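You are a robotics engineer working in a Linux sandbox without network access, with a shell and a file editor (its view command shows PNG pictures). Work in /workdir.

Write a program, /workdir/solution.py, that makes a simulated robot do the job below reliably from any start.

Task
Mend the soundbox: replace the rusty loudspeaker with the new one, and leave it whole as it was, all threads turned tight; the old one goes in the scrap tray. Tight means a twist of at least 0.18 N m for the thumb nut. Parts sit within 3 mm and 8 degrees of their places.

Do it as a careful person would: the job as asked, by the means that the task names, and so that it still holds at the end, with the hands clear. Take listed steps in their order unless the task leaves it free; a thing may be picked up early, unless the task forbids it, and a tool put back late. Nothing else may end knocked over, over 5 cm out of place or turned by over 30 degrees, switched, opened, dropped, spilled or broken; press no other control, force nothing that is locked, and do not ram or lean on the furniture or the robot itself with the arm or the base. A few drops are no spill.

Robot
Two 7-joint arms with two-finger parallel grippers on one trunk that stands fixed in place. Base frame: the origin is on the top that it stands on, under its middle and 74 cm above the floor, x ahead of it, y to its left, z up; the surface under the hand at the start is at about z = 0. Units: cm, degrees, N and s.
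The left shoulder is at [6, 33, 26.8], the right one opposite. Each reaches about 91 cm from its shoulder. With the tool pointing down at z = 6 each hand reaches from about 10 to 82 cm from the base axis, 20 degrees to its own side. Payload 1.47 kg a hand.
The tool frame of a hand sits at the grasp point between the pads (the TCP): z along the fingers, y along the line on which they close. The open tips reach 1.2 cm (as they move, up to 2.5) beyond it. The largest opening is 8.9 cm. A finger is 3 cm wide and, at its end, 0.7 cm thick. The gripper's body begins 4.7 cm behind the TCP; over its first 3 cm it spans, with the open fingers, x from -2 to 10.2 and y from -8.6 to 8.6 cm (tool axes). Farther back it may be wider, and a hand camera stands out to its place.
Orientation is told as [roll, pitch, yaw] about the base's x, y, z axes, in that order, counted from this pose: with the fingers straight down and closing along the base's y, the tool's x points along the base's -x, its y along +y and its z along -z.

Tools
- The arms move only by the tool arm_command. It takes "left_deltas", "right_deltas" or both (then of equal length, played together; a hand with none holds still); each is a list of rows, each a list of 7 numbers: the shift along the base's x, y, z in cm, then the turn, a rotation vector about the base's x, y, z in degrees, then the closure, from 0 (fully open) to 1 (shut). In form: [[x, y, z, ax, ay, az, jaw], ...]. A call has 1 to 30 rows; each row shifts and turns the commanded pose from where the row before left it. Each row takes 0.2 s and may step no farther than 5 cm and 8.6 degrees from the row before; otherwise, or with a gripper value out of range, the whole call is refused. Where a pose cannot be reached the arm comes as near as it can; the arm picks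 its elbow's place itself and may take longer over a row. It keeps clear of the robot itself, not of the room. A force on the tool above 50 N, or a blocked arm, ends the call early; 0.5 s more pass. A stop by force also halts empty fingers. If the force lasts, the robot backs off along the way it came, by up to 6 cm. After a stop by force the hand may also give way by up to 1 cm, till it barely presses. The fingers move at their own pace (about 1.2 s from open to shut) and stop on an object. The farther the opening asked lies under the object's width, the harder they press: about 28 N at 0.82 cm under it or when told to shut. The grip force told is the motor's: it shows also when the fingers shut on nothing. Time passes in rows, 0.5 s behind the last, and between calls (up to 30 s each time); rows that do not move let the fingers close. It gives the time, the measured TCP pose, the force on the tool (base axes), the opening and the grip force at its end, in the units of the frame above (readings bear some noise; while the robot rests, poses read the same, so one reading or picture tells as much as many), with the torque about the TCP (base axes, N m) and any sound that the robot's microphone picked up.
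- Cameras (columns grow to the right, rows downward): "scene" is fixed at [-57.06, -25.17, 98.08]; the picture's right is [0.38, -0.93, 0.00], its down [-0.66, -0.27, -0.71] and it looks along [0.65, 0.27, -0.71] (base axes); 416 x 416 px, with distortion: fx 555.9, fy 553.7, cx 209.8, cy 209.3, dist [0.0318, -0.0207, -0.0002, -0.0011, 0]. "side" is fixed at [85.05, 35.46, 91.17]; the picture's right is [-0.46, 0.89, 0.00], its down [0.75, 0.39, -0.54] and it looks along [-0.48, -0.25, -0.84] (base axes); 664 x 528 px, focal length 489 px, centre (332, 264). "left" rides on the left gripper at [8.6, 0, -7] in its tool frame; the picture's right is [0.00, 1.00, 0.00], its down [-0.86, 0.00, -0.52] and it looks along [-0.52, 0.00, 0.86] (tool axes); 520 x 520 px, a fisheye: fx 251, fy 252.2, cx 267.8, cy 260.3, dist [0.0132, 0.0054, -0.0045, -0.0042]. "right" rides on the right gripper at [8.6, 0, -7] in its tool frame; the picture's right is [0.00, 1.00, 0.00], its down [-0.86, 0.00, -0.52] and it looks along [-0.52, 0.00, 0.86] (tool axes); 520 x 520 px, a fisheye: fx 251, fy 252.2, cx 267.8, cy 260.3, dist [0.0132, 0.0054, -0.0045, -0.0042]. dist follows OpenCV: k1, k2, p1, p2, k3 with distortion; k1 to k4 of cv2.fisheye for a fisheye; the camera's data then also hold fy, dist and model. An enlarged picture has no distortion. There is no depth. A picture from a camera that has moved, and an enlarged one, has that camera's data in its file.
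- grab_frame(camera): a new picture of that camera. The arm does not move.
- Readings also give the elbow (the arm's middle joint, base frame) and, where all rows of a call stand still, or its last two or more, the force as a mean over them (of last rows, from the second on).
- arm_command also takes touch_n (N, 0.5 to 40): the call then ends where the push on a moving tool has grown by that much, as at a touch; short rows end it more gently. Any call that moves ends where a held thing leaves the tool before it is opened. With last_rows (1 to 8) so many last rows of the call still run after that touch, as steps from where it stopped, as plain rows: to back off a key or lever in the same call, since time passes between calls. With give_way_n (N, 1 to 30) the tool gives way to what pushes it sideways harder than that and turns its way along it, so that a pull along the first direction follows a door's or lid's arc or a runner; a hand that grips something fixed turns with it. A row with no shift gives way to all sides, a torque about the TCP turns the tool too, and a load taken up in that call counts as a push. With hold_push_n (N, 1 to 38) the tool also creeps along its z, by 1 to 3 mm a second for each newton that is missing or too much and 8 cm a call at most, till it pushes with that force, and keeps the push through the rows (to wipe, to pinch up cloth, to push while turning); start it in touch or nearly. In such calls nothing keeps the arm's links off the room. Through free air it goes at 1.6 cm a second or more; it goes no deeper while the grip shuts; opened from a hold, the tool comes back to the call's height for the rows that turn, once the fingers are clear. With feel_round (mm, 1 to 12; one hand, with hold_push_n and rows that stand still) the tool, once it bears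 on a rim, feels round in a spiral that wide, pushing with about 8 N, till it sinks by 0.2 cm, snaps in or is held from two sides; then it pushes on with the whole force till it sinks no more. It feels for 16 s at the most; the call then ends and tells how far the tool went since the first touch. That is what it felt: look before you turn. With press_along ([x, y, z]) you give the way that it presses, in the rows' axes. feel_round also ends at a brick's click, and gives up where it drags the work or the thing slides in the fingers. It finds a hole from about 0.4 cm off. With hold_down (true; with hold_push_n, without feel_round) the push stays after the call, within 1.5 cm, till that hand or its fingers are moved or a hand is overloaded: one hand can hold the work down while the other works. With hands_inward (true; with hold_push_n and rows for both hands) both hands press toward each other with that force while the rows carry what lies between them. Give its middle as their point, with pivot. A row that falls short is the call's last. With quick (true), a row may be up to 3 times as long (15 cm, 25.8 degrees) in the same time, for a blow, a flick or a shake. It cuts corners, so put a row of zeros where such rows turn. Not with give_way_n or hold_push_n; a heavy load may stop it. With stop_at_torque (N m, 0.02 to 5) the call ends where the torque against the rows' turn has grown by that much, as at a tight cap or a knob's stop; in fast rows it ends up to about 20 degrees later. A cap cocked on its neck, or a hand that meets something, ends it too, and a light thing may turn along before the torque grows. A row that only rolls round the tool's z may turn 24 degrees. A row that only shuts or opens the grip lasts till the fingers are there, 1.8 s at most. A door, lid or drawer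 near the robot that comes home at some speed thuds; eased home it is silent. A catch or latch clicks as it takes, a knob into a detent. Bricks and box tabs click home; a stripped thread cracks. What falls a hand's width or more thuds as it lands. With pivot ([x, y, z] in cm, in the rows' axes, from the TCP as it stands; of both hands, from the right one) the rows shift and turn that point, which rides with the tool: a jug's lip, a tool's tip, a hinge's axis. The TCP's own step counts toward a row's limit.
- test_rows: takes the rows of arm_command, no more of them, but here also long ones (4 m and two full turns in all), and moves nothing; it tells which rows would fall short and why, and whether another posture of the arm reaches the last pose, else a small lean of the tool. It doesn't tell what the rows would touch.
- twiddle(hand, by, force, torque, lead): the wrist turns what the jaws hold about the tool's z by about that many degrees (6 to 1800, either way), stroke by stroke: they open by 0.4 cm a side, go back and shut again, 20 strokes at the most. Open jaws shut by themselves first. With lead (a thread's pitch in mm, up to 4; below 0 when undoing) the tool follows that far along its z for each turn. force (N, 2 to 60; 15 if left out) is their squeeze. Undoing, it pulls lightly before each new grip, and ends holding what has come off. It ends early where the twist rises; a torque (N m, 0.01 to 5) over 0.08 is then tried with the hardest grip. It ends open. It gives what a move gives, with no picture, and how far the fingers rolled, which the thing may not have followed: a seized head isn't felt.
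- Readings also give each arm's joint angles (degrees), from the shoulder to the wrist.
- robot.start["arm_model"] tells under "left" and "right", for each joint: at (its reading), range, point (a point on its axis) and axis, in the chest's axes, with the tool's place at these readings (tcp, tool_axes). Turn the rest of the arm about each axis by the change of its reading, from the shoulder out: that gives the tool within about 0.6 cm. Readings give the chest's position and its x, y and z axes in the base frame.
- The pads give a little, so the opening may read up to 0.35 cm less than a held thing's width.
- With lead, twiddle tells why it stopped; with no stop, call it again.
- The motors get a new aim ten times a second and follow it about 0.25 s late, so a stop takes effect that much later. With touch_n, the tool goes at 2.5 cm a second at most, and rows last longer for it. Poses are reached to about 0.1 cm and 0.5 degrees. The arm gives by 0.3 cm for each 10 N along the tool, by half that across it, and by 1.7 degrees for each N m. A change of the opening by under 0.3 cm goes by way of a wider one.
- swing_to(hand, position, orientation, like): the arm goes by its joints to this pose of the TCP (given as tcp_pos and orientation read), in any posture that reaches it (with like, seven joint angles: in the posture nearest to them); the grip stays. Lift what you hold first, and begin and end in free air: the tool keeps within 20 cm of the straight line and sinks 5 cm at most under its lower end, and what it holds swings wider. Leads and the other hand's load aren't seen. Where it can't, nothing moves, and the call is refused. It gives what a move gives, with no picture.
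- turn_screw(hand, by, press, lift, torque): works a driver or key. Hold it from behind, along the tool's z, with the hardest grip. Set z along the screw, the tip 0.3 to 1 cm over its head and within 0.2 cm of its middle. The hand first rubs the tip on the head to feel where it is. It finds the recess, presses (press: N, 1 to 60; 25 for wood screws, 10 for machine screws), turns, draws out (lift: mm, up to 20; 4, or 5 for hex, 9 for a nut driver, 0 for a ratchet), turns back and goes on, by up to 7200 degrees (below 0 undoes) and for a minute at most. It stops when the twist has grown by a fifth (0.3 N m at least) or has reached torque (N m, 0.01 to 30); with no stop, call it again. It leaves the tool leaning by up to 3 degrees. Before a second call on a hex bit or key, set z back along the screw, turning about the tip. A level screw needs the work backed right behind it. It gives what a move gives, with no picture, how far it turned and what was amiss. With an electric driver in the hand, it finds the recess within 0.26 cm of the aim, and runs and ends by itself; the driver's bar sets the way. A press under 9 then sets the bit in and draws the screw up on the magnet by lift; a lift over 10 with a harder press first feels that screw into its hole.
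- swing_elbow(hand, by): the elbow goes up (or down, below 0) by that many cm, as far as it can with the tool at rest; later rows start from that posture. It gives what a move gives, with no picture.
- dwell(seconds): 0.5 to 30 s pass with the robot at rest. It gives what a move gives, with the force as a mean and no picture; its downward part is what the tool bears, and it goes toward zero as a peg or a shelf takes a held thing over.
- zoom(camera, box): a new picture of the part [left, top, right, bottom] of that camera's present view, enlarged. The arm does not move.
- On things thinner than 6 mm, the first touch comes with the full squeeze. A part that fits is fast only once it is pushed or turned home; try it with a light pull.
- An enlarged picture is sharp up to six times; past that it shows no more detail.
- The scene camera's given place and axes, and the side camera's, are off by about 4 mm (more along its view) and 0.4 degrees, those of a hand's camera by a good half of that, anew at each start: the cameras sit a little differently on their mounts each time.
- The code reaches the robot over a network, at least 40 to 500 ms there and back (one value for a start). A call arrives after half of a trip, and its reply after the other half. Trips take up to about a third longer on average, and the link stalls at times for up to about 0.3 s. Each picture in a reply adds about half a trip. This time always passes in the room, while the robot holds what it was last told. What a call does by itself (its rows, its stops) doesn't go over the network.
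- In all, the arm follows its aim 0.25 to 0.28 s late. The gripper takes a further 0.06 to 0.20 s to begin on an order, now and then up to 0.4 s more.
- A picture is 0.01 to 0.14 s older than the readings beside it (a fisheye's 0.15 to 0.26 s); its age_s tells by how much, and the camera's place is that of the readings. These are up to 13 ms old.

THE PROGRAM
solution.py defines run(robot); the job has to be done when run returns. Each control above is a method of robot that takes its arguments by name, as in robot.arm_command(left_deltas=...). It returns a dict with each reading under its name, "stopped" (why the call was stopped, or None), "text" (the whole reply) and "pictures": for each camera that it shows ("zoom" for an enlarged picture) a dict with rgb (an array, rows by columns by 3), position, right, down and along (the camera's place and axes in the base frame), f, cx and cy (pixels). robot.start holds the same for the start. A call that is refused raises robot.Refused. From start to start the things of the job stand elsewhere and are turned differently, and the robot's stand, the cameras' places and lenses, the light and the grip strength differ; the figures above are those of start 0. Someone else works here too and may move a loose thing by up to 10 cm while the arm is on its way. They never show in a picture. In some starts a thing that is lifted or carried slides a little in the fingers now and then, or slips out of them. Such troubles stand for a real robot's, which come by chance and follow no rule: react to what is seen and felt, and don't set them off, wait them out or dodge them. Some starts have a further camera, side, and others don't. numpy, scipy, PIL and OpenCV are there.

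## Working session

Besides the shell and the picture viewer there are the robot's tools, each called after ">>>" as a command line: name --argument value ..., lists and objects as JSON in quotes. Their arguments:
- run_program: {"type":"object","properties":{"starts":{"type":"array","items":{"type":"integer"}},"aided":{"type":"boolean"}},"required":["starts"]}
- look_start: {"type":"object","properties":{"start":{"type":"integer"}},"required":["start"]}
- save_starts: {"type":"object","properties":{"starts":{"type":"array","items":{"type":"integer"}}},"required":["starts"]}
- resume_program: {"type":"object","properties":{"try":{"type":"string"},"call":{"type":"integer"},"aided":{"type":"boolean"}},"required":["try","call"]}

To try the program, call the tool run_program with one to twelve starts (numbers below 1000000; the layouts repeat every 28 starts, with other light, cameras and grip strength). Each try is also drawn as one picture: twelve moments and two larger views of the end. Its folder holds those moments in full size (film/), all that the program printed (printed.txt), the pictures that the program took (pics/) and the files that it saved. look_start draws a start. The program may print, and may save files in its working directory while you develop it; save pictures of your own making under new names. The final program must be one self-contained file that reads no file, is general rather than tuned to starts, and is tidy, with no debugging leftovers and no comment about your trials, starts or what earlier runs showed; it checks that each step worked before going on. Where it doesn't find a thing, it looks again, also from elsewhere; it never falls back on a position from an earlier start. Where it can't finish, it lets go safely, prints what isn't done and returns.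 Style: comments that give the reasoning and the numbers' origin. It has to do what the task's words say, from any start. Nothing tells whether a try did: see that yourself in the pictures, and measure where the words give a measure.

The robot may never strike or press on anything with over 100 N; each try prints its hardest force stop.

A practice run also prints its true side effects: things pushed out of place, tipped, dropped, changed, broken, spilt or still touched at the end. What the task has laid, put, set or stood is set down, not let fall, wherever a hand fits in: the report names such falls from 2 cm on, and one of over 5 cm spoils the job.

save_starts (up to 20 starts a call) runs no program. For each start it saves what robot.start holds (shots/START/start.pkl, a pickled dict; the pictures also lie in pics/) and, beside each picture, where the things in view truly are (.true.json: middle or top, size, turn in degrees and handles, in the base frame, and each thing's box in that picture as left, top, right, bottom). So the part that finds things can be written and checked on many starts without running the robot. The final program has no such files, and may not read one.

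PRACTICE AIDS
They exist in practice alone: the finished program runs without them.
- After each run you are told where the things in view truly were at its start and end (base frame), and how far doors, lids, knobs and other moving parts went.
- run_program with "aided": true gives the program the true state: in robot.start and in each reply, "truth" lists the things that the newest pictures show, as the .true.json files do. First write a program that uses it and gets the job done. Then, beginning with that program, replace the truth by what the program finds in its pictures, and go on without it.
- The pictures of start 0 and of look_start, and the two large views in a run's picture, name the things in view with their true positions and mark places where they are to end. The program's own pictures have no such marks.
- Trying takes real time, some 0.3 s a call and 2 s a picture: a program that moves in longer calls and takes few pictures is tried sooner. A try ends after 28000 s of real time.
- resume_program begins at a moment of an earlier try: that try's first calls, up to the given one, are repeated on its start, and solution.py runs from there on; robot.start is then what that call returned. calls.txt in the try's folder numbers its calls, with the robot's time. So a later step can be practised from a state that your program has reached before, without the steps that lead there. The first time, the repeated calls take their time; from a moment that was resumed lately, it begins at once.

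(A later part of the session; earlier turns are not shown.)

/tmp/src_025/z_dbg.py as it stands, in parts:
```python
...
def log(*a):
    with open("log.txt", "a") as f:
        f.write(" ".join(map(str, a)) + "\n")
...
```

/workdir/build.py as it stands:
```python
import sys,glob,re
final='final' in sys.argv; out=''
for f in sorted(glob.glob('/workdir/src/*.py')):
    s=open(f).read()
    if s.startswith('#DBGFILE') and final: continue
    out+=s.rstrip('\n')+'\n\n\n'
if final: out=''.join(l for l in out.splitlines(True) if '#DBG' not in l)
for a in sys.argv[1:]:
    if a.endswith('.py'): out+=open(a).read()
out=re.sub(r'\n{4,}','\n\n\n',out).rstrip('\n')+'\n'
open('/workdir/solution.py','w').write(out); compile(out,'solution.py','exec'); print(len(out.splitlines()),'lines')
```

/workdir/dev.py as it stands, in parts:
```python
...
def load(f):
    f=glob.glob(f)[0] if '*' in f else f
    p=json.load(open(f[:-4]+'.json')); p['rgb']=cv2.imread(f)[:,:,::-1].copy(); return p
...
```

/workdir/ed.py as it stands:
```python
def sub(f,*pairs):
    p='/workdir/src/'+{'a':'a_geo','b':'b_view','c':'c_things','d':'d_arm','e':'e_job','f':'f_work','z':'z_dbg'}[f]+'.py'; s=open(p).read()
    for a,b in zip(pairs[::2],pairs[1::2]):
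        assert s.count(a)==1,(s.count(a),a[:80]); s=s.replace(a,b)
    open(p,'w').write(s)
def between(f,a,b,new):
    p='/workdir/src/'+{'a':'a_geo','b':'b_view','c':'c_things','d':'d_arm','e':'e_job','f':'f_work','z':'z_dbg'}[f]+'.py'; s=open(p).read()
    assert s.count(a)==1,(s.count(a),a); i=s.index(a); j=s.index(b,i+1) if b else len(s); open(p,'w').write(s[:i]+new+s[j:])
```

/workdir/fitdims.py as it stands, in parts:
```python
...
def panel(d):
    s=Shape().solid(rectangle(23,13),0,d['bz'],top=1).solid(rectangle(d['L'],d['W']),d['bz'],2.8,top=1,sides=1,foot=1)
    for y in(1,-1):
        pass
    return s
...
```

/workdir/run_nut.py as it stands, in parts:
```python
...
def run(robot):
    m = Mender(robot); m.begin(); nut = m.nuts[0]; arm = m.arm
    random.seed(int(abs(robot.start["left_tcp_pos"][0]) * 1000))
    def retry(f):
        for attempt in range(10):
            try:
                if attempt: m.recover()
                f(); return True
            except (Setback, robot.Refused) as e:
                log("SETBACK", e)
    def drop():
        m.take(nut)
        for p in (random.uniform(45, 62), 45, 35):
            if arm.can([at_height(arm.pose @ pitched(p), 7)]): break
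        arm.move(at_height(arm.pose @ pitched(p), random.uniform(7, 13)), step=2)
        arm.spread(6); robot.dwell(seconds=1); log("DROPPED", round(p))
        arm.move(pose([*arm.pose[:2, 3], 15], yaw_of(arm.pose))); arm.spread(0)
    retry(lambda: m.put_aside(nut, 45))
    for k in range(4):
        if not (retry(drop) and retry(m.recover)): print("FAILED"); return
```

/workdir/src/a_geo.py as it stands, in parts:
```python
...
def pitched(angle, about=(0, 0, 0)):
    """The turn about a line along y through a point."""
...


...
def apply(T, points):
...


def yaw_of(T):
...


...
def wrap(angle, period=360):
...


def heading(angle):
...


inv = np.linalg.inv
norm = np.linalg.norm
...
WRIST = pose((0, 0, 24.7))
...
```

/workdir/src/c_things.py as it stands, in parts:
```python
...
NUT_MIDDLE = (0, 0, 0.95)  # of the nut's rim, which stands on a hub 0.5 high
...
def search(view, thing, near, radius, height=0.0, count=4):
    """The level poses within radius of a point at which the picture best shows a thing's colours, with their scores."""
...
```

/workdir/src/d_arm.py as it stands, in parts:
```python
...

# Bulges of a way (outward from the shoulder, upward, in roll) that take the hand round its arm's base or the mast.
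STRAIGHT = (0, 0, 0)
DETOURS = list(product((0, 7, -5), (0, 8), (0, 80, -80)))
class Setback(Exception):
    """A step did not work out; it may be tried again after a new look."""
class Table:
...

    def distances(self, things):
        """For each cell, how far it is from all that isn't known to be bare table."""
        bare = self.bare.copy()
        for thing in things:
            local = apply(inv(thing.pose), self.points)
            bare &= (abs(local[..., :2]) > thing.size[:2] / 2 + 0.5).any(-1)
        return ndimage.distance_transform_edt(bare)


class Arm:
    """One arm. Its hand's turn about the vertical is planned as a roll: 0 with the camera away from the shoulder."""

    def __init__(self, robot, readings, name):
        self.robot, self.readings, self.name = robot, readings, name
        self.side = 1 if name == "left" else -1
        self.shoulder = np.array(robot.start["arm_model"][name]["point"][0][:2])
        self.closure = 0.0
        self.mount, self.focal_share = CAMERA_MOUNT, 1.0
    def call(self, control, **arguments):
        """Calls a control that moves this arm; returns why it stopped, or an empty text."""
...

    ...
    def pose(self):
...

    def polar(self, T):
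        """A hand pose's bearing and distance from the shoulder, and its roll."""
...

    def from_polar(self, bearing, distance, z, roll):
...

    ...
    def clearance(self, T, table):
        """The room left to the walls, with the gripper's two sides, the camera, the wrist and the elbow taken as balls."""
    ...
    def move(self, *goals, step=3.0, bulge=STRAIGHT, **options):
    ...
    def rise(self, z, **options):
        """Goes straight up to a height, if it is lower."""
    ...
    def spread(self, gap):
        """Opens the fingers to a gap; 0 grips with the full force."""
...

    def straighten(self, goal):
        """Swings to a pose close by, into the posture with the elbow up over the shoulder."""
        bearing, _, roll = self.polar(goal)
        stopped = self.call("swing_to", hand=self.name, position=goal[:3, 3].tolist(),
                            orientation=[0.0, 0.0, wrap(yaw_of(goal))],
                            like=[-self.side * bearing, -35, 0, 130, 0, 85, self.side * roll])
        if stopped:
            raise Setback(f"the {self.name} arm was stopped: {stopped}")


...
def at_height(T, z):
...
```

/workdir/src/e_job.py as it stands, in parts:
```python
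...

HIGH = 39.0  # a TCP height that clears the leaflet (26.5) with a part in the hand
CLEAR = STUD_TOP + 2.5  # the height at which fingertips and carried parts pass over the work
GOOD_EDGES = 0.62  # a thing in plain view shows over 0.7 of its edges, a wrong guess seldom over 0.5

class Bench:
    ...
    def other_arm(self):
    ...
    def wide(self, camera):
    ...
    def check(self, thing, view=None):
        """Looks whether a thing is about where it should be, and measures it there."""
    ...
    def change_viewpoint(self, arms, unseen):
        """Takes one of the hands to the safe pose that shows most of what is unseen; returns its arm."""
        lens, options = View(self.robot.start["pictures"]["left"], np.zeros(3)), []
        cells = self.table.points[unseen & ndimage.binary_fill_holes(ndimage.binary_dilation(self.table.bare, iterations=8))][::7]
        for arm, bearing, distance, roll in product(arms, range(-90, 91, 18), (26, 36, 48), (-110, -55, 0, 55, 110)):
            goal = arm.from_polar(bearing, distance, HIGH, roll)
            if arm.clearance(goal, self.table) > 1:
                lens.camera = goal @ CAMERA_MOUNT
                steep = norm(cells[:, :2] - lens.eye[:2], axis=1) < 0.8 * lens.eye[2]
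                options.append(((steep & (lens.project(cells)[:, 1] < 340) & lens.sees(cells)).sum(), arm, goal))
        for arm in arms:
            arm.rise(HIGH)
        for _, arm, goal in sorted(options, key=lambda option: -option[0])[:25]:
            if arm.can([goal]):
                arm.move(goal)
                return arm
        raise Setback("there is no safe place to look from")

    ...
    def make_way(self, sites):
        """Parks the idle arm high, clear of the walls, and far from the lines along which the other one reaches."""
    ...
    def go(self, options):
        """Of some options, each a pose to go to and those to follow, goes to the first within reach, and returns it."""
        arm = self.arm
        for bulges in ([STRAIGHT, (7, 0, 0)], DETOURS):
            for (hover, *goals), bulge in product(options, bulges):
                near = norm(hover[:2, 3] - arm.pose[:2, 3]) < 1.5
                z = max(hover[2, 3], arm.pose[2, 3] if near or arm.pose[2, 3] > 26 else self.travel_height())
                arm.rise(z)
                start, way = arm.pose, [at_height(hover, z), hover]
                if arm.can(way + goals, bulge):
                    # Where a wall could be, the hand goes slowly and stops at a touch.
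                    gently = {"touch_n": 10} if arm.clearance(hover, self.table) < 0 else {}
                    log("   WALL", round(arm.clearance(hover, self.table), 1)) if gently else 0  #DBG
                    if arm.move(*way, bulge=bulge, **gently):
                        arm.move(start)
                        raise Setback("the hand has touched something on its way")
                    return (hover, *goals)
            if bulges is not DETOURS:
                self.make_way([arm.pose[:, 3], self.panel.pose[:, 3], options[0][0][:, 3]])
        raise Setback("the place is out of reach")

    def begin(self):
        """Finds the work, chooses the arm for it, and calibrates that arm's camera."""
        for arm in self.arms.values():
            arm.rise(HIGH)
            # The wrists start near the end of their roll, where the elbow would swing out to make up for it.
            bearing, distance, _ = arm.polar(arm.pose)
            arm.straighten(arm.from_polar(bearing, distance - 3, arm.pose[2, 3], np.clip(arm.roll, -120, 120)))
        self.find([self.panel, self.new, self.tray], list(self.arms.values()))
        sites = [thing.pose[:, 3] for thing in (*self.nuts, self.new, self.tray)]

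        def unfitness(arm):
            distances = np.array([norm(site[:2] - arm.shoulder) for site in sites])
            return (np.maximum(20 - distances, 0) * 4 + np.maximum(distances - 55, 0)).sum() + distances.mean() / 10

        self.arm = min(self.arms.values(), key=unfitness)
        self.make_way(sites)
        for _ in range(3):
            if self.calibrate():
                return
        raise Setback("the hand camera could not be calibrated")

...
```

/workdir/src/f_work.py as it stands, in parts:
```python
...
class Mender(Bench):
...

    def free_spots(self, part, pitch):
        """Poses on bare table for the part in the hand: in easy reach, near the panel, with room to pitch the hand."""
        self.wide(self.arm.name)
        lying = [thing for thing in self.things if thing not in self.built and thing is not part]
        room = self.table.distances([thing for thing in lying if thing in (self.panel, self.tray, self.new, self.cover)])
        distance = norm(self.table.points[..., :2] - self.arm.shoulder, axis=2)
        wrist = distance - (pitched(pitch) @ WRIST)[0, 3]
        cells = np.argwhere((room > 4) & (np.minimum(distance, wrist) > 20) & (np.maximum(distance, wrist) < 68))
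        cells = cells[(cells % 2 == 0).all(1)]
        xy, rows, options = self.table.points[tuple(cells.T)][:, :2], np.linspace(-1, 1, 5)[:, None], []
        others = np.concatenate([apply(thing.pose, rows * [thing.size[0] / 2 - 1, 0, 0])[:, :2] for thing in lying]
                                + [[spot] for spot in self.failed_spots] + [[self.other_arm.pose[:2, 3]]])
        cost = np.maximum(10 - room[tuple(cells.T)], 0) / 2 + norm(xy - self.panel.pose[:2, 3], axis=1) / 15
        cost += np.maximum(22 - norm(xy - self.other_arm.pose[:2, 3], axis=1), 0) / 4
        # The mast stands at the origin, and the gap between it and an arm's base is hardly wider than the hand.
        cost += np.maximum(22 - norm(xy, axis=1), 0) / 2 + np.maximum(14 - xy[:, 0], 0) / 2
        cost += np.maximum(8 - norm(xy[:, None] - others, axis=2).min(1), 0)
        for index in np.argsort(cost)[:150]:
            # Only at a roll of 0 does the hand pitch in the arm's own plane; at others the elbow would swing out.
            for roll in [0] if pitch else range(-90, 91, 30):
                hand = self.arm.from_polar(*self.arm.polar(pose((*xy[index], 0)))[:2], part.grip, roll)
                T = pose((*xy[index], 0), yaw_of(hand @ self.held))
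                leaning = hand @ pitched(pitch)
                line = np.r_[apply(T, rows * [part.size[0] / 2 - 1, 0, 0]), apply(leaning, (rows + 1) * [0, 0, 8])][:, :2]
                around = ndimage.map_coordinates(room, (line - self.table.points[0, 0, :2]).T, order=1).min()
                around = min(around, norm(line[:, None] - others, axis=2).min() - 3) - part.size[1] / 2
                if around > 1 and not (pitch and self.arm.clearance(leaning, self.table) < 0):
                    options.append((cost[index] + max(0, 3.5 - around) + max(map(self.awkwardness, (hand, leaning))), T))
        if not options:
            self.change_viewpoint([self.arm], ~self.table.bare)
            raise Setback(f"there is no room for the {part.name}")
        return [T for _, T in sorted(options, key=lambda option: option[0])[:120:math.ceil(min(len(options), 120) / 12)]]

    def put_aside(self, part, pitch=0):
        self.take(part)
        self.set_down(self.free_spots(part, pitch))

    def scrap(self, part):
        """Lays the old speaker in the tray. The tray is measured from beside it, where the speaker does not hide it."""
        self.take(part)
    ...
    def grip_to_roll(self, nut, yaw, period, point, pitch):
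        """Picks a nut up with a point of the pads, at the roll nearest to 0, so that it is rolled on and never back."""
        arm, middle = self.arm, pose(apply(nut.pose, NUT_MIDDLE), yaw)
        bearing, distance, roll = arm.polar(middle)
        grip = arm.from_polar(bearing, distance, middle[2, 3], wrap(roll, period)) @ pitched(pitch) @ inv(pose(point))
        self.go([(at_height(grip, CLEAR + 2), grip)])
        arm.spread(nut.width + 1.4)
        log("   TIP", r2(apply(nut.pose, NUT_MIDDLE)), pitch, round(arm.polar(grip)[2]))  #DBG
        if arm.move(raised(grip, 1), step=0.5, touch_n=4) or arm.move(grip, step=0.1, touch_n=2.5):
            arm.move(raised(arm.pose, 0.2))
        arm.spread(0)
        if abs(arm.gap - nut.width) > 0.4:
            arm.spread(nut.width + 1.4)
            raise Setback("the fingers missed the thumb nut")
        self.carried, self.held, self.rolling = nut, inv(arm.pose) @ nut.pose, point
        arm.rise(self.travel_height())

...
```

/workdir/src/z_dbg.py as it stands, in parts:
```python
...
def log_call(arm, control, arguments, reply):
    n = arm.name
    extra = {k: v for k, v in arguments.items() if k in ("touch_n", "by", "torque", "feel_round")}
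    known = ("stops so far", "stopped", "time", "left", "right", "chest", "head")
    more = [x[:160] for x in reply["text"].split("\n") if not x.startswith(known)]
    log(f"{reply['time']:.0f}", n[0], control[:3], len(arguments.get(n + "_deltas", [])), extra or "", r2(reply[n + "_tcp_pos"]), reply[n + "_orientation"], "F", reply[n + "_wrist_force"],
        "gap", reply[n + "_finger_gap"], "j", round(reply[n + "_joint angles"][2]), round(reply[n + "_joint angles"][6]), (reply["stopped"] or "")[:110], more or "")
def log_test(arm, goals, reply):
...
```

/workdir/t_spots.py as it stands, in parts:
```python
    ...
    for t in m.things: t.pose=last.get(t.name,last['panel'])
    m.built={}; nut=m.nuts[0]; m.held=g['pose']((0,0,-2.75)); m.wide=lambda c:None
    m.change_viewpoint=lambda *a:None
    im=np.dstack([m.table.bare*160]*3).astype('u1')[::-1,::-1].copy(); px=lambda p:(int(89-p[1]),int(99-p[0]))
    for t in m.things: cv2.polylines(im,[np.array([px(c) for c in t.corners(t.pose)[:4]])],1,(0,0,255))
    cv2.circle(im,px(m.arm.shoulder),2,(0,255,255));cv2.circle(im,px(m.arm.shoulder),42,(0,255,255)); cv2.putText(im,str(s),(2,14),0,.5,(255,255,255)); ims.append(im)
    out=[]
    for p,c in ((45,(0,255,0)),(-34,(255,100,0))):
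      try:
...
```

```bash
cd /workdir; for s in 5 12 20 23 10 14; do echo == $s; grep "SETBACK\|TRUTH\|TIP\|DROPPED" runs/029_start$s/log.txt | cut -c1-90 | uniq -c | tail -3; done; grep -B7 -m1 "fell short" runs/029_start20/log.txt | cut -c1-250; grep -B7 -m1 "out of reach" runs/029_start10/log.txt | cut -c1-250
```

```text
== 5
      1 TRUTH tipped [([31.3, 42.5, 0.8], 0)] seen [31.28 42.55 0.95] 0
      1 TRUTH stood [([31.3, 42.5, 0.8], 0)] seen [31.28 42.55 0.95] 0
     10 SETBACK the left arm fell short of its aim
== 12
      1 SETBACK the right arm was stopped: stopped in row 12 (right hand): the arm was blocked (fo
      1 SETBACK the right arm was stopped: stopped in row 3 (right hand): the arm was blocked; the
      3 SETBACK the right arm was stopped: stopped in row 2 (right hand): the arm was blocked; the
== 20
      1 TRUTH tipped [([33.0, -32.0, 0.8], 0)] seen [33.04 -31.93 0.95] 0
      1 TRUTH stood [([33.0, -32.0, 0.8], 0)] seen [33.04 -31.93 0.95] 0
     10 SETBACK the right arm fell short of its aim
== 23
      1 TRUTH tipped [([33.3, 25.6, 0.8], 0)] seen [33.32 25.61 0.95] 0
      1 TRUTH stood [([33.3, 25.6, 0.8], 0)] seen [33.32 25.61 0.95] 0
     10 SETBACK the left arm fell short of its aim
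== 10
      1 TRUTH tipped [([22.6, 9.0, 0.8], 0)] seen [22.59 8.94 0.95] 0
      1 TRUTH stood [([22.6, 9.0, 0.8], 0)] seen [22.59 8.94 0.95] 0
     10 SETBACK the left arm fell short of its aim
== 14
      1 TRUTH tipped [([29.3, 42.7, 0.8], 0)] seen [29.29 42.74 0.95] 0
      1 TRUTH stood [([29.3, 42.7, 0.8], 0)] seen [29.29 42.74 0.95] 0
     10 SETBACK the left arm fell short of its aim
373 r arm 5 {'touch_n': 15} [32.90 -31.79 14.49] [-0.2, 0.2, 174.2] F [-0.3, -0.2, -0.2] gap 2.46 j -27 24  
   fit 26 held thumb nut [33.00 -31.75 11.97] yaw -6.1 tilt 1.2 edges 0.87 col 0.00
   held [-0.08 -0.04 -2.52 1.22 0.31 179.67]
   cannot right [32.90 -31.79 7.00] -9 right hand would fall short: row 4, 5, 6, 7 (row 4: the arm would meet the robot's body; short by 1.0 cm and 7.0 degrees; no clear posture reaches the last pose from here; it does with the tool turned
   cannot right [32.90 -31.79 7.00] -9 right hand would fall short: row 5, 6, 7 (row 5: joint 4 at its end (1 is at the shoulder); short by 1.2 cm and 6.0 degrees; no clear posture reaches the last pose from here; it does with the tool tur
   cannot right [32.90 -31.79 7.00] -9 right hand would fall short: row 4, 5 (row 4: the arm would meet the robot's body; short by 1.5 cm and 7.0 degrees; another posture of the arm reaches the last pose)
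376 r arm 6  [33.06 -31.93 11.68] [-0.1, 22.6, 174.3] F [-0.2, 0.7, -0.4] gap 2.46 j -35 43  
SETBACK the right arm fell short of its aim
   cannot left [21.98 19.53 2.34] 54 left hand would fall short: row 27 (row 27: the arm would meet the robot's body; short by 3.2 cm and 0.0 degrees; another posture of the arm reaches the last pose)
   cannot left [21.98 19.53 2.34] 54 left hand would fall short: row 14 (row 14: the arm would meet the robot's body; short by 3.3 cm and 0.0 degrees; another posture of the arm reaches the last pose)
   cannot left [21.98 19.53 2.34] 54 left hand would fall short: row 25, 26 (row 25: the arm would meet the robot's body; short by 1.1 cm and 0.0 degrees; another posture of the arm reaches the last pose)
   cannot left [21.98 19.53 2.34] 54 left hand would fall short: row 27 (row 27: the arm would meet the robot's body; short by 3.4 cm and 0.0 degrees; another posture of the arm reaches the last pose)
   cannot left [21.98 19.53 2.34] 54 left hand would fall short: row 14 (row 14: the arm would meet the robot's body; short by 3.0 cm and 0.0 degrees; another posture of the arm reaches the last pose)
   cannot left [21.98 19.53 2.34] 54 left hand would fall short: row 25 (row 25: the arm would meet the robot's body; short by 2.1 cm and 0.0 degrees; another posture of the arm reaches the last pose)
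   cannot left [21.98 19.53 2.34] 54 left hand would fall short: row 27 (row 27: the arm would meet the robot's body; short by 3.4 cm and 0.0 degrees; another posture of the arm reaches the last pose)
SETBACK the place is out of reach
```

```bash
cd /workdir; grep -B22 -m1 "SETBACK.*blocked" runs/029_start12/log.txt | cut -c1-200; echo; grep " r arm \| r swi" runs/029_start20/log.txt | awk '{print}' | python3 -c "
import sys,re
for l in sys.stdin:
    m=re.search(r' F \[(.*?)\]',l); 
    import numpy as np
    F=np.array(m[1].split(','),float)
    if np.linalg.norm(F[:2])>2.5: print(l[:170])
"
```

```text
   held [-0.02 0.02 -2.71 0.28 0.01 119.15]
588 r arm 4  [34.04 6.07 14.14] [0.0, -0.4, -125.9] F [0.0, -0.3, 0.3] gap 2.54 j -65 -16  
   fit 49 held thumb nut [34.13 6.18 11.58] yaw -6.4 tilt 0.9 edges 0.90 col 0.00
   held [-0.02 0.01 -2.71 0.45 0.24 119.42]
594 r arm 24 {'touch_n': 4} [34.05 5.99 3.45] [0.0, -0.4, -125.9] F [0.7, -0.3, -0.4] gap 2.54 j -51 -26  
597 r arm 11 {'touch_n': 2.5} [33.98 5.97 2.70] [0.0, -0.4, -125.9] F [-0.9, -0.4, 0.2] gap 2.54 j -49 -27 stopped in row 10 (right hand): the force on the tool changed by as much as was asked; the co
598 r arm 1  [33.98 5.98 2.69] [0.0, -0.4, -125.9] F [-0.4, -0.5, -1.3] gap 4.19 j -49 -27  
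600 r arm 5  [34.00 5.93 12.68] [0.0, -0.2, -125.9] F [-0.7, -0.1, -0.1] gap 4.19 j -64 -17  
   fit 50  thumb nut [34.02 6.03 0.00] yaw -6.4 tilt 0.4 edges 0.89 col 0.97
TRUTH stood [([34.0, 6.1, 0.8], 0)] seen [34.02 6.03 0.95] 0
603 r arm 3  [33.97 6.08 12.78] [0.3, 0.1, -126.4] F [-0.5, 0.0, -0.2] gap 4.19 j -64 -16  
604 r arm 1  [33.97 6.08 12.77] [0.3, 0.1, -126.4] F [-0.3, -0.1, 0.1] gap 4.4 j -64 -16  
   fit 51  thumb nut [34.00 6.04 -0.02] yaw -6.3 tilt 0.5 edges 0.88 col 0.97
609 r arm 17 {'touch_n': 5} [33.98 5.97 5.26] [-0.4, -0.1, -126.3] F [1.2, 0.2, -0.7] gap 4.4 j -53 -25  
   fit 52  thumb nut [33.99 6.03 0.05] yaw -6.3 tilt 0.4 edges 0.91 col 0.97
612 r arm 12 {'touch_n': 5} [33.94 6.08 2.71] [0.0, 0.3, -126.3] F [-1.2, 0.1, -0.4] gap 4.4 j -49 -26  
614 r arm 2  [33.98 5.98 2.80] [0.1, -0.5, -126.3] F [-0.9, -0.6, 0.0] gap 4.4 j -49 -26  
615 r arm 1  [33.97 5.99 2.80] [0.1, -0.5, -126.3] F [0.4, 0.5, -0.7] gap 2.52 j -49 -26  
620 r arm 5 {'touch_n': 15} [34.04 5.88 14.25] [0.1, -0.4, -126.3] F [0.4, -0.5, 0.5] gap 2.52 j -66 -15  
   fit 53 held thumb nut [34.14 5.98 11.60] yaw -6.2 tilt 1.1 edges 0.93 col 0.00
   held [-0.02 0.01 -2.80 0.42 0.33 120.09]
625 r arm 10  [33.87 5.99 7.60] [-0.7, 60.7, -126.7] F [-0.1, -0.5, -0.5] gap 2.42 j 8 -4 stopped in row 10 (right hand): the arm was blocked (forearm on something outside); the commanded pose is now 
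SETBACK the right arm was stopped: stopped in row 10 (right hand): the arm was blocked (forearm on something outside); the commanded pose is now the measured one
```

View /workdir/runs/029_start12/film.png

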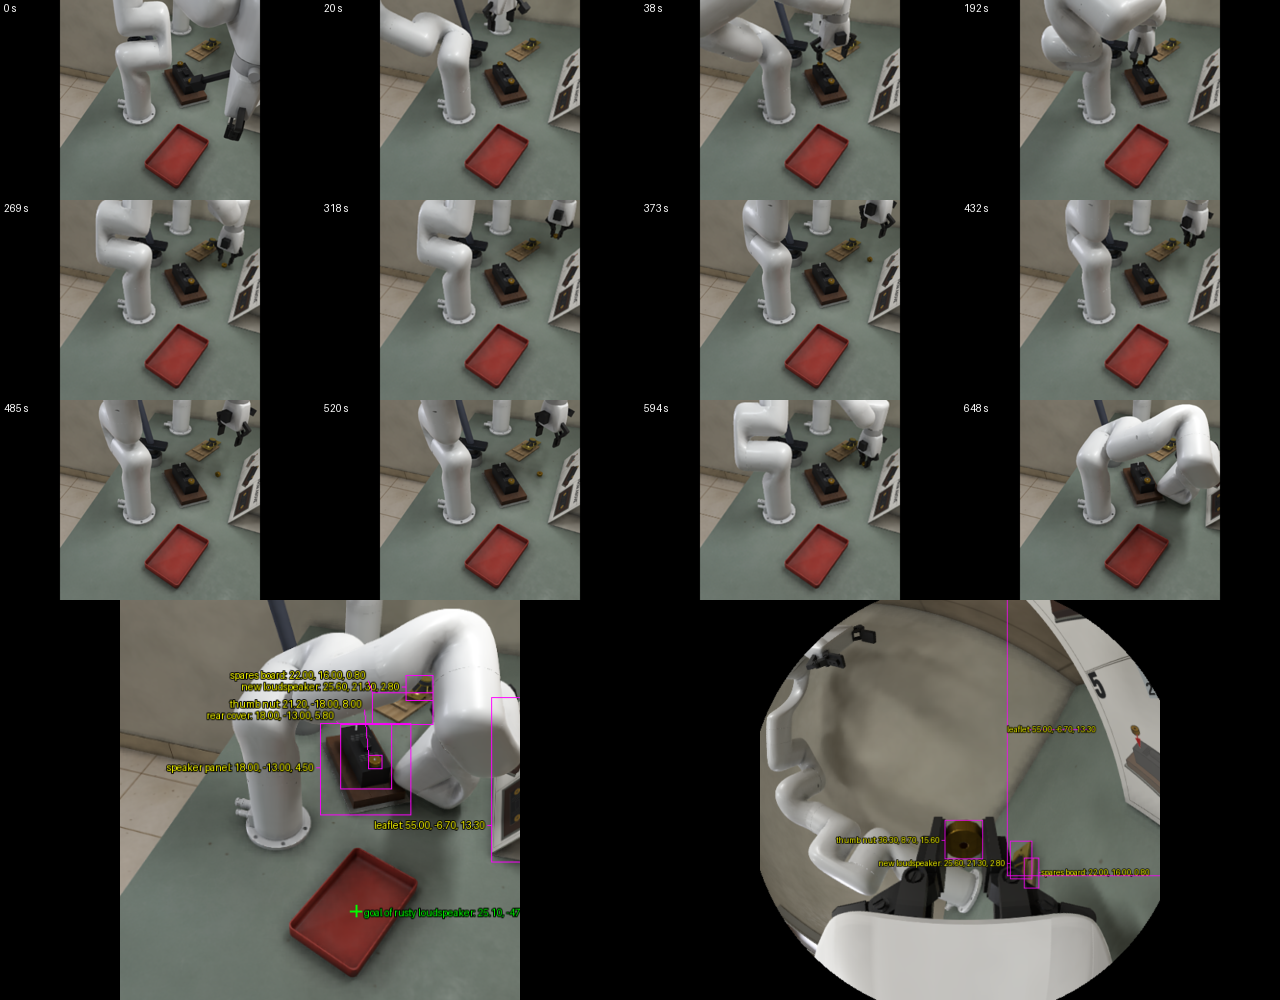

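```bash
cd /workdir; for s in 12 20; do python3 - $s <<'EOF'
import sys,glob,json
s=sys.argv[1]; last=None
for f in sorted(glob.glob(f'runs/029_start{s}/pics/*.true.json')):
    d=json.load(open(f)); d=d if isinstance(d,list) else d.get('things',d)
    for t in d:
        if t['name']=='leaflet':
            k=(t['centre'],t['yaw'])
            if k!=last: print(s,f.split('/')[-1],k)
            last=k
EOF
done; ls runs/029_start20/pics | head -5; ls runs/029_start20/film; head -60 runs/029_start20/log.txt | grep -v "fit\|cannot" | cut -c1-130 | head -24
```

```text
000_left.json
000_left.png
000_right.json
000_right.png
000_scene.json
00_0s.png
01_11s.png
02_19s.png
03_36s.png
04_50s.png
05_127s.png
06_247s.png
07_274s.png
08_308s.png
09_345s.png
10_351s.png
11_391s.png
2 l arm 4  [38.83 -5.34 39.00] [0.0, 0.0, -0.1] F [0.3, 0.2, -0.8] gap 8.89 j 6 -130  
3 l swi 0  [36.89 -3.05 38.95] [-0.1, -0.1, 10.7] F [-0.4, -0.4, 0.2] gap 8.89 j 6 -120  
5 r arm 6  [43.35 -47.31 39.07] [0.0, 0.0, -0.1] F [0.5, -1.0, 0.2] gap 8.86 j 41 147  
7 r swi 0  [40.55 -46.21 39.07] [-0.1, 0.0, 39.2] F [-0.9, 0.1, 0.7] gap 8.86 j 7 118  
19 l arm 13  [42.48 12.16 48.28] [0.0, 0.2, 100.0] F [1.1, 1.0, -0.3] gap 8.89 j -2 -50  
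24 r arm 23  [11.45 -10.68 28.75] [0.2, 0.1, 160.8] F [1.0, -1.1, 0.7] gap 8.86 j 31 61  
27 r arm 7  [12.14 -10.67 15.95] [0.1, -0.1, 160.1] F [0.2, -0.3, -0.8] gap 8.86 j 43 60  
31 r arm 10  [14.91 -17.77 16.28] [-0.1, 0.0, -144.8] F [0.9, 0.1, -0.3] gap 8.86 j 19 7  
34 r arm 11  [11.96 -15.94 16.03] [0.0, 0.1, -84.9] F [-0.2, -0.2, 0.3] gap 8.86 j 11 -34  
36 r arm 2  [11.81 -16.13 18.98] [0.0, 0.2, -84.9] F [0.1, 0.1, -0.3] gap 8.86 j 10 -34  
39 r arm 10  [19.28 -13.41 19.04] [-0.2, -0.1, -28.9] F [0.1, -0.6, 0.4] gap 8.86 j -10 -88  
calibration [-0.23 0.14 0.21 -0.32 0.19 0.07] -0.0016 [-0.29 -0.26 0.05 -0.01 -0.02 0.03] 0.48
43 r arm 11  [15.06 -15.90 18.92] [0.2, 0.1, -94.1] F [0.1, -0.3, -0.3] gap 8.86 j 8 -31  
45 r arm 6  [15.75 -6.02 17.07] [0.1, -0.3, -93.8] F [-0.4, 0.2, 0.8] gap 8.86 j 17 -25  
47 r arm 1  [15.75 -6.03 17.06] [0.1, -0.3, -93.8] F [-0.2, 1.1, -0.4] gap 4.43 j 17 -25  
50 r arm 11 {'touch_n': 5} [15.73 -6.07 12.58] [-0.3, 0.0, -93.8] F [-0.6, 0.0, -0.2] gap 4.43 j 18 -26  
54 r arm 12 {'touch_n': 5} [15.80 -5.99 10.08] [0.0, 0.4, -94.3] F [-0.2, 0.5, -0.1] gap 4.43 j 19 -25  
55 r arm 2  [15.81 -5.96 10.10] [0.1, -0.3, -94.3] F [0.3, -0.4, 0.3] gap 4.43 j 20 -24  
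56 r arm 1  [15.85 -6.05 10.07] [0.1, -0.3, -93.8] F [-0.4, -0.3, -0.3] gap 4.43 j 19 -25  
57 r arm 1  [15.80 -6.13 10.00] [0.0, 0.4, -93.8] F [-0.7, 0.4, 0.0] gap 4.43 j 19 -26  
58 r arm 1  [15.70 -6.01 10.04] [0.1, -0.3, -94.3] F [0.0, 0.3, 0.1] gap 4.43 j 20 -24  
59 r arm 1  [15.83 -6.10 10.05] [-0.3, 0.0, -93.8] F [0.5, 0.0, -0.1] gap 4.43 j 19 -26  
60 r arm 1  [15.89 -6.01 10.04] [0.0, 0.1, -94.2] F [-0.6, -0.1, 0.0] gap 4.43 j 19 -25  
60 r arm 1  [15.84 -6.00 10.04] [0.0, 0.1, -94.1] F [0.0, -0.5, -0.1] gap 4.43 j 19 -25  
```

View /workdir/runs/029_start20/film.png

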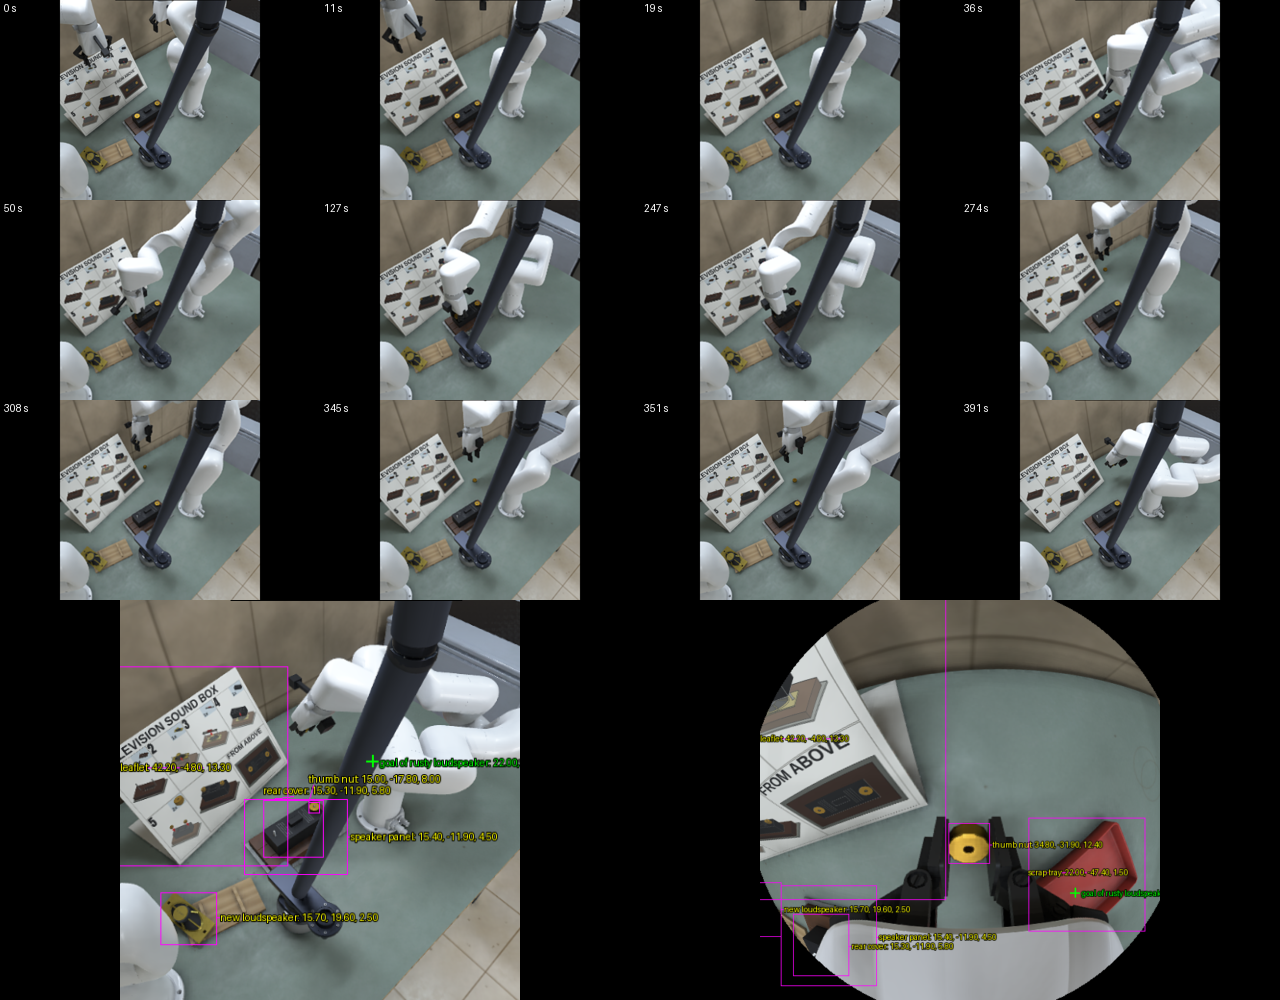

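```bash
cd /workdir; awk '$1>=245 && $1<=285' runs/029_start20/log.txt | grep -v "fit\|held" | cut -c1-170; python3 - <<'EOF'
import cv2,glob,numpy as np
for s in (20,12):
  fs=sorted(glob.glob(f'runs/029_start{s}/film/*.png'))
  a=cv2.imread(fs[0]); print(a.shape)
  x,y=(60,240) if s==20 else (385,235)
  t=a[y-25:y+25,x-25:x+25]
  print(s,[(f.split('_')[-1][:-4],cv2.minMaxLoc(cv2.matchTemplate(cv2.imread(f)[y-50:y+50,x-50:x+50],t,cv2.TM_CCOEFF_NORMED))[3]) for f in fs])
EOF
```

```text
248 r arm 1  [15.85 -6.07 10.96] [0.4, -0.3, 86.9] F [-1.2, 0.9, 0.1] gap 2.6 j -47 -172  
250 r arm 2 {'touch_n': 15} [15.84 -6.06 14.23] [0.3, -0.4, 86.9] F [0.9, 0.1, 0.1] gap 2.6 j -47 -169  
258 r arm 30  [38.86 -28.94 14.46] [-0.2, -0.1, -136.5] F [0.5, -0.5, 0.8] gap 2.6 j -36 -22  
260 r arm 8  [44.08 -34.07 14.21] [0.2, -0.1, 178.6] F [-0.3, 0.2, -1.1] gap 2.6 j -36 8  
266 r arm 24 {'touch_n': 4} [43.90 -34.15 3.11] [-1.2, 0.2, 178.7] F [0.4, 0.5, -1.7] gap 2.6 j -36 -11  
269 r arm 10 {'touch_n': 2.5} [44.02 -33.94 2.65] [-1.2, 0.2, 178.7] F [0.1, -0.1, 0.4] gap 2.6 j -38 -13 stopped in row 8 (right hand): the force on the tool changed by 
270 r arm 1  [44.02 -33.94 2.65] [-1.2, 0.2, 178.7] F [0.3, -0.6, 0.0] gap 4.3 j -38 -13  
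272 r arm 4  [43.64 -33.85 12.51] [-1.2, 0.3, 178.7] F [-0.6, -0.2, 0.6] gap 4.3 j -40 6  
274 r arm 4  [44.11 -33.92 12.77] [0.0, -0.2, -167.2] F [-0.3, -0.2, -1.4] gap 4.3 j -41 -7  
275 r arm 1  [44.11 -33.93 12.76] [0.0, -0.2, -167.2] F [0.2, 0.4, -0.5] gap 4.94 j -41 -7  
280 r arm 17 {'touch_n': 5} [44.11 -33.80 5.32] [0.0, -0.2, -167.2] F [0.6, -0.4, 1.1] gap 4.43 j -41 -18  
284 r arm 12 {'touch_n': 5} [43.97 -33.82 2.70] [0.1, 0.4, -166.7] F [0.2, 0.4, -0.5] gap 4.43 j -38 -24  
285 r arm 2  [43.91 -33.79 2.81] [0.0, -0.3, -167.1] F [-0.1, 0.3, 0.9] gap 4.43 j -38 -24  
(400, 640, 3)
20 [('0s', (0, 0)), ('11s', (0, 0)), ('19s', (0, 0)), ('36s', (0, 0)), ('50s', (0, 0)), ('127s', (0, 0)), ('247s', (0, 0)), ('274s', (0, 0)), ('308s', (0, 0)), ('345s', (0, 0)), ('351s', (0, 0)), ('391s', (0, 0))]
(400, 640, 3)
12 [('0s', (25, 25)), ('20s', (25, 25)), ('38s', (25, 25)), ('192s', (25, 25)), ('269s', (25, 25)), ('318s', (25, 25)), ('373s', (25, 25)), ('432s', (25, 25)), ('485s', (25, 25)), ('520s', (25, 25)), ('594s', (25, 25)), ('648s', (17, 22))]
```

```bash
cd /workdir; awk '/left the tool/{n++} n>=4' runs/029_start10/log.txt | grep -v "fit\|held \[" | cut -c1-125 | awk '/cannot/{c++; next} {if(c) print "   (cannot x" c ")"; c=0; print}' | head -40; grep -rl "swing_elbow" runs/*/solution.py | head -3; python3 summ.py 025 | cut -c1-110
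```

```text
SETBACK the left arm was stopped: stopped in row 6 (left hand): the held thing left the tool; the commanded pose is now the m
552 l arm 2  [23.25 8.24 19.51] [0.4, -33.8, 124.7] F [-0.2, 0.2, 0.1] gap 0.0 j 131 1  
554 l arm 6  [23.27 8.19 19.51] [-0.1, -0.1, 124.9] F [-0.2, -0.9, -0.9] gap 0.0 j 144 21  
557 l arm 1  [23.27 8.19 19.49] [-0.1, -0.1, 124.9] F [-0.2, 0.4, 0.7] gap 8.9 j 144 21  
TRUTH found [([22.1, 19.5, 0.8], 180)] seen [22.01 19.51 0.54] 1
   (cannot x24)
565 r arm 2  [29.06 -33.00 48.00] [-0.1, 0.1, 129.9] F [-0.5, 0.0, 0.5] gap 8.87 j 6 43  
   (cannot x216)
SETBACK the place is out of reach
599 l arm 2  [23.27 8.19 19.49] [-0.1, -0.1, 124.9] F [-1.3, -0.3, -0.1] gap 8.9 j 144 21  
600 l arm 1  [23.27 8.19 19.49] [-0.1, -0.1, 124.9] F [-0.1, 0.0, -0.5] gap 8.9 j 144 21  
TRUTH found [([22.1, 19.5, 0.8], 180)] seen [21.99 19.55 0.49] 1
   (cannot x24)
608 r arm 2  [28.95 -33.01 48.00] [-0.1, 0.1, 129.9] F [0.0, -0.3, -0.9] gap 8.87 j 6 43  
   (cannot x216)
SETBACK the place is out of reach
642 l arm 2  [23.27 8.19 19.49] [-0.1, -0.1, 124.9] F [1.2, 0.2, -0.3] gap 8.9 j 144 21  
643 l arm 1  [23.27 8.19 19.49] [-0.1, -0.1, 124.9] F [0.3, 0.6, -0.6] gap 8.9 j 144 21  
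TRUTH found [([22.1, 19.5, 0.8], 180)] seen [21.99 19.53 0.52] 1
   (cannot x24)
652 r arm 2  [29.07 -33.00 48.01] [0.3, -0.1, 130.4] F [-0.1, 0.5, 0.4] gap 8.87 j 7 43  
   (cannot x74)
   WALL -0.0
671 l arm 25 {'touch_n': 10} [21.90 19.65 12.77] [-0.4, 0.3, 74.9] F [0.3, -0.2, -0.8] gap 8.9 j 135 -30  
672 l arm 1  [21.89 19.64 12.76] [-0.4, 0.3, 74.9] F [-0.1, 0.6, 0.0] gap 4.48 j 135 -30  
677 l arm 17 {'touch_n': 5} [22.04 19.51 5.26] [-0.2, 0.1, 74.9] F [0.5, 0.0, -0.3] gap 4.48 j 155 -50  
681 l arm 12 {'touch_n': 5} [22.13 19.60 2.74] [0.2, 0.4, 74.9] F [-0.2, 0.0, 0.8] gap 4.48 j 157 -52  
682 l arm 2  [21.96 19.58 2.62] [0.0, -0.3, 74.8] F [0.4, 0.2, 0.5] gap 4.48 j 158 -51  
684 l arm 1  [21.97 19.58 2.63] [0.0, -0.3, 74.9] F [-0.2, 0.2, 0.4] gap 2.47 j 158 -51  
689 l arm 5 {'touch_n': 15} [21.90 19.63 14.57] [0.0, -0.3, 74.9] F [-0.2, -0.3, -0.3] gap 2.47 j 152 -43  
693 l arm 10  [28.02 -2.07 14.58] [0.1, -0.4, 122.2] F [0.8, 0.5, -0.6] gap 2.4 j 149 2  
699 l arm 24 {'touch_n': 4} [28.13 -1.89 3.79] [0.3, -0.1, 122.1] F [-0.4, -0.2, 0.0] gap 2.4 j 148 -10  
702 l arm 11 {'touch_n': 2.5} [28.03 -1.99 2.86] [0.1, -0.5, 122.1] F [0.0, -0.1, 0.0] gap 2.4 j 151 -10  
703 l arm 1  [28.01 -2.00 2.84] [0.1, -0.5, 122.1] F [0.0, -0.1, 0.8] gap 4.22 j 151 -10  
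704 l arm 5  [28.05 -1.98 13.04] [0.1, -0.4, 122.1] F [-0.4, 0.1, 0.8] gap 4.22 j 143 2  
706 l arm 1  [28.09 -1.98 13.48] [0.1, -0.4, 122.1] F [-0.8, -0.5, 0.2] gap 4.22 j 143 2  
709 l arm 9  [27.39 -1.49 13.52] [0.5, 44.8, 130.3] F [-0.1, -0.1, -0.1] gap 4.22 j 158 138  
710 l arm 1  [27.38 -1.49 13.49] [0.2, 44.9, 130.2] F [-0.4, 0.7, 0.0] gap 3.99 j 158 137  
   TIP [27.98 -2.05 0.46] 45 8
715 l arm 21 {'touch_n': 4} [27.37 -1.45 3.90] [0.2, 44.9, 130.1] F [-0.1, 0.1, 0.0] gap 3.99 j 154 176  
025_start44 miss n jam 2 rolled [2539, 2, 2444, 2] badfits 0 j3 83 j7 156 F3 cannot 0 slides low
025_start45 miss  jam 1 rolled [2214, 1, 2213, 0] badfits 2 j3 119 j7 164 F3 cannot 0 slides fit strap[0.1,-0.
025_start46 miss scccc jam 0 rolled [2204, 1, 2171, 1] badfits 1 j3 83 j7 172 F4 cannot 10 slides takecover[-1
025_start47 miss nnnnnnnn jam 0 rolled [2146, 21, 2189, 1] badfits 3 j3 50 j7 167 F4 cannot 0 slides fit strap
025_start48 miss  jam 0 rolled [] badfits 0 j3 63 j7 172 F2 cannot 129 slides low
025_start49 miss snnn jam 1 rolled [2229, 1, 2179, 1] badfits 1 j3 82 j7 171 F4 cannot 0 slides takecover[-0.0
025_start50 miss  jam 1 rolled [2281, 1, 2220, 1] badfits 0 j3 66 j7 161 F3 cannot 0 slides takecover[-0.0,-0.
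025_start51 miss  jam 0 rolled [2259, 1, 2204, 1] badfits 0 j3 78 j7 172 F3 cannot 0 slides low
025_start52 miss snn jam 0 rolled [2357, 1, 2291, 1] badfits 1 j3 73 j7 173 F3 cannot 0 slides scraloudspeaker
025_start53 miss nnnnnnn jam 0 rolled [2230, 1, 2272, 1] badfits 2 j3 71 j7 172 F2 cannot 0 slides scraloudspe
025_start54 miss nnn jam 0 rolled [2186, 1, 2243, 1] badfits 0 j3 72 j7 172 F3 cannot 0 slides fit cover[0.0,-
025_start55 miss n jam 1 rolled [2148, 1, 2151, 1] badfits 1 j3 61 j7 172 F3 cannot 0 slides takestrap[0.1,-0.
```

```bash
cd /workdir; cat > /tmp/e1.py <<'EOF'
from ed import *
between('d','    def distances(self, things):','class Arm:','''    def under(self, things, margin):
        return np.any([(abs(apply(inv(thing.pose), self.points)[..., :2]) < thing.size[:2] / 2 + margin).all(2) for thing in things], 0)

    def hidden(self, things):
        """The large patches of the table ahead of the robot that none of the things accounts for, as the leaflet's."""
        sides = ConvexHull(self.points[self.bare][:, :2]).equations
        hidden = (self.points[..., :2] @ sides[:, :2].T + sides[:, 2] < 0).all(2) & (self.points[..., 0] > 16)
        hidden &= ~self.bare & ~self.under(things, 2)
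        return hidden & ndimage.binary_dilation(ndimage.binary_opening(hidden, np.ones((11, 11))), iterations=6)

    def distance(self, cells):
        """A function that tells how far points in plan are from the nearest of the cells."""
        field = ndimage.distance_transform_edt(~cells)
        return lambda xy: ndimage.map_coordinates(field, np.moveaxis(xy[..., :2] - self.points[0, 0, :2], -1, 0), order=1)


''')
between('f','    def free_spots(','    def put_aside(','''    def free_spots(self, part, pitch):
        """Poses on bare table for the part in the hand: in easy reach, near the panel, with room to pitch the hand."""
        arm, table, rows = self.arm, self.table, np.linspace(-1, 1, 5)[:, None]
        self.wide(arm.name)
        lying = [thing for thing in self.things if thing not in self.built and thing is not part]
        room = table.distance(~table.bare | table.under([thing for thing in lying if thing.size[1] > 3], 0.5))
        headroom = table.distance(table.hidden(self.things))
        others = np.concatenate([apply(thing.pose, rows * [thing.size[0] / 2 - 1, 0, 0])[:, :2] for thing in lying]
                                + [[spot] for spot in self.failed_spots] + [[self.other_arm.pose[:2, 3]]])

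        xy = table.points[::2, ::2, :2].reshape(-1, 2)
        distance = norm(xy - arm.shoulder, axis=1)
        wrist = distance - (pitched(pitch) @ WRIST)[0, 3]
        xy = xy[(room(xy) > 4) & (np.minimum(distance, wrist) > 20) & (np.maximum(distance, wrist) < 68)]
        cost = np.maximum(10 - room(xy), 0) / 2 + norm(xy - self.panel.pose[:2, 3], axis=1) / 15
        cost += np.maximum(8 - norm(xy[:, None] - others, axis=2).min(1), 0)
        cost += np.maximum(22 - norm(xy - self.other_arm.pose[:2, 3], axis=1), 0) / 4
        # The mast stands at the origin, and the gap between it and an arm's base is hardly wider than the hand.
        cost += np.maximum(22 - norm(xy, axis=1), 0) / 2 + np.maximum(14 - xy[:, 0], 0) / 2
        # The hand travels lower than the leaflet's top, and its camera stands out by 12.6.
        for start in (arm.pose[:2, 3], self.panel.pose[:2, 3]):
            cost += 2 * np.maximum(12.6 - headroom(np.linspace(start, xy, 12)), 0).mean(0)

        options = []
        # Only at a roll of 0 does the hand pitch in the arm's own plane; at others the elbow would swing out.
        for index, roll in product(np.argsort(cost)[:150], [0] if pitch else range(-90, 91, 30)):
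            hand = arm.from_polar(*arm.polar(pose((*xy[index], 0)))[:2], part.grip, roll)
            T, leaning = pose((*xy[index], 0), yaw_of(hand @ self.held)), hand @ pitched(pitch)
            line = np.r_[apply(T, rows * [part.size[0] / 2 - 1, 0, 0]), apply(leaning, (rows + 1) * [0, 0, 8])][:, :2]
            around = min(room(line).min(), norm(line[:, None] - others, axis=2).min() - 3) - part.size[1] / 2
            if around > 1 and not (pitch and (arm.clearance(leaning, table) < 0 or headroom(line).min() < 9)):
                options.append((cost[index] + max(0, 3.5 - around) + max(map(self.awkwardness, (hand, leaning))), T))
        if not options:
            self.change_viewpoint([arm], ~table.bare)
            raise Setback(f"there is no room for the {part.name}")
        best = [T for _, T in sorted(options, key=lambda option: option[0])[:120]]
        return best[::math.ceil(len(best) / 12)]

''')
between('f','''        arm, middle = self.arm, pose(apply(nut.pose, NUT_MIDDLE), yaw)''','''        arm.spread(nut.width + 1.4)\n        log(''','''        arm, middle = self.arm, apply(nut.pose, NUT_MIDDLE)
        bearing, distance, roll = arm.polar(pose(middle, yaw))
        grip = arm.from_polar(bearing, distance, middle[2], wrap(roll, period)) @ pitched(pitch) @ inv(pose(point))
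        self.go([(at_height(grip, CLEAR + 2), grip)])
        if not pitch and self.check(nut):
            grip = pose(apply(nut.pose, NUT_MIDDLE) - middle) @ grip
''')
between('e','''        for bulges in ([STRAIGHT, (7, 0, 0)], DETOURS):''','''            for (hover''','''        sites = [arm.pose[:, 3], self.panel.pose[:, 3], options[0][0][:, 3]]
        for remedy, bulges in ((None, [STRAIGHT, (7, 0, 0)]), (lambda: self.make_way(sites), DETOURS), (arm.unwind, DETOURS)):
            if remedy:
                remedy()
''')
sub('e','''            if bulges is not DETOURS:
                self.make_way([arm.pose[:, 3], self.panel.pose[:, 3], options[0][0][:, 3]])
''','','''            arm.rise(HIGH)
            # The wrists start near the end of their roll, where the elbow would swing out to make up for it.
            bearing, distance, _ = arm.polar(arm.pose)
            arm.straighten(arm.from_polar(bearing, distance - 3, arm.pose[2, 3], np.clip(arm.roll, -120, 120)))
''','''            # The wrists start near the end of their roll, where the elbow would swing out to make up for it.
            arm.unwind()
''','''HIGH = 39.0  # a TCP height that clears the leaflet (26.5) with a part in the hand
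''','')
between('d','    def straighten(','        stopped = self.call("swing_to"','''    def unwind(self):
        """Goes up high, and swings into the posture with the elbow over the shoulder and the wrist off its roll's end."""
        self.rise(HIGH)
        bearing, distance, _ = self.polar(self.pose)
        roll = np.clip(self.roll, -120, 120)
        goal = self.from_polar(bearing, max(distance - 3, 25), self.pose[2, 3], roll)
''')
sub('d','''# Bulges of a way''','''HIGH = 39.0  # a TCP height that clears the leaflet (26.5) with a part in the hand

# Bulges of a way''')
sub('z','''"j", round(reply[n + "_joint angles"][2])''','''"e", round(float(np.cross(heading(arm.polar(arm.pose @ WRIST)[0]), np.array(reply[n + "_elbow"][:2]) - arm.shoulder))), "j", round(reply[n + "_joint angles"][2])''')
s=open('/workdir/run_nut.py').read()
i=s.index('        for p in (random'); j=s.index('        arm.spread(6)')
s=s[:i]+'''        p = 45
        _, h = m.go([(at_height(T, 14.5), at_height(T @ pitched(p), random.uniform(8, 13))) for T in (arm.from_polar(*arm.polar(T)[:2], 0, 0) for T in m.free_spots(nut, 45))])
        arm.move(h, step=2)
'''+s[j:]
s=s.replace('    retry(lambda: m.put_aside(nut, 45))\n','').replace('range(4)','range(3)')
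open('/workdir/run_nut.py','w').write(s)
s=open('/workdir/t_spots.py').read()
s=s.replace("    for t in m.things: cv2.poly","    im[m.table.hidden(m.things)[::-1,::-1]]=(140,60,0)\n    for t in m.things: cv2.poly").replace("(-34,(255,100,0))","(-34,(255,0,255)),(0,(0,255,255))").replace("m.built={};","m.readings[m.arm.name+'_tcp_pos']=list(m.panel.pose[:3,3]); m.readings[m.other_arm.name+'_tcp_pos']=[20,60*m.other_arm.side,48]; m.built={};")
open('/workdir/t_spots.py','w').write(s)
EOF
python3 - <<'EOF'
import sys; sys.path.insert(0,'/workdir'); exec(open('/tmp/e1.py').read())
EOF
python3 build.py run_nut.py; python3 t_spots.py | grep -o "[0-9]* [^|]*None[^|]*"
```

```text
1575 lines
```

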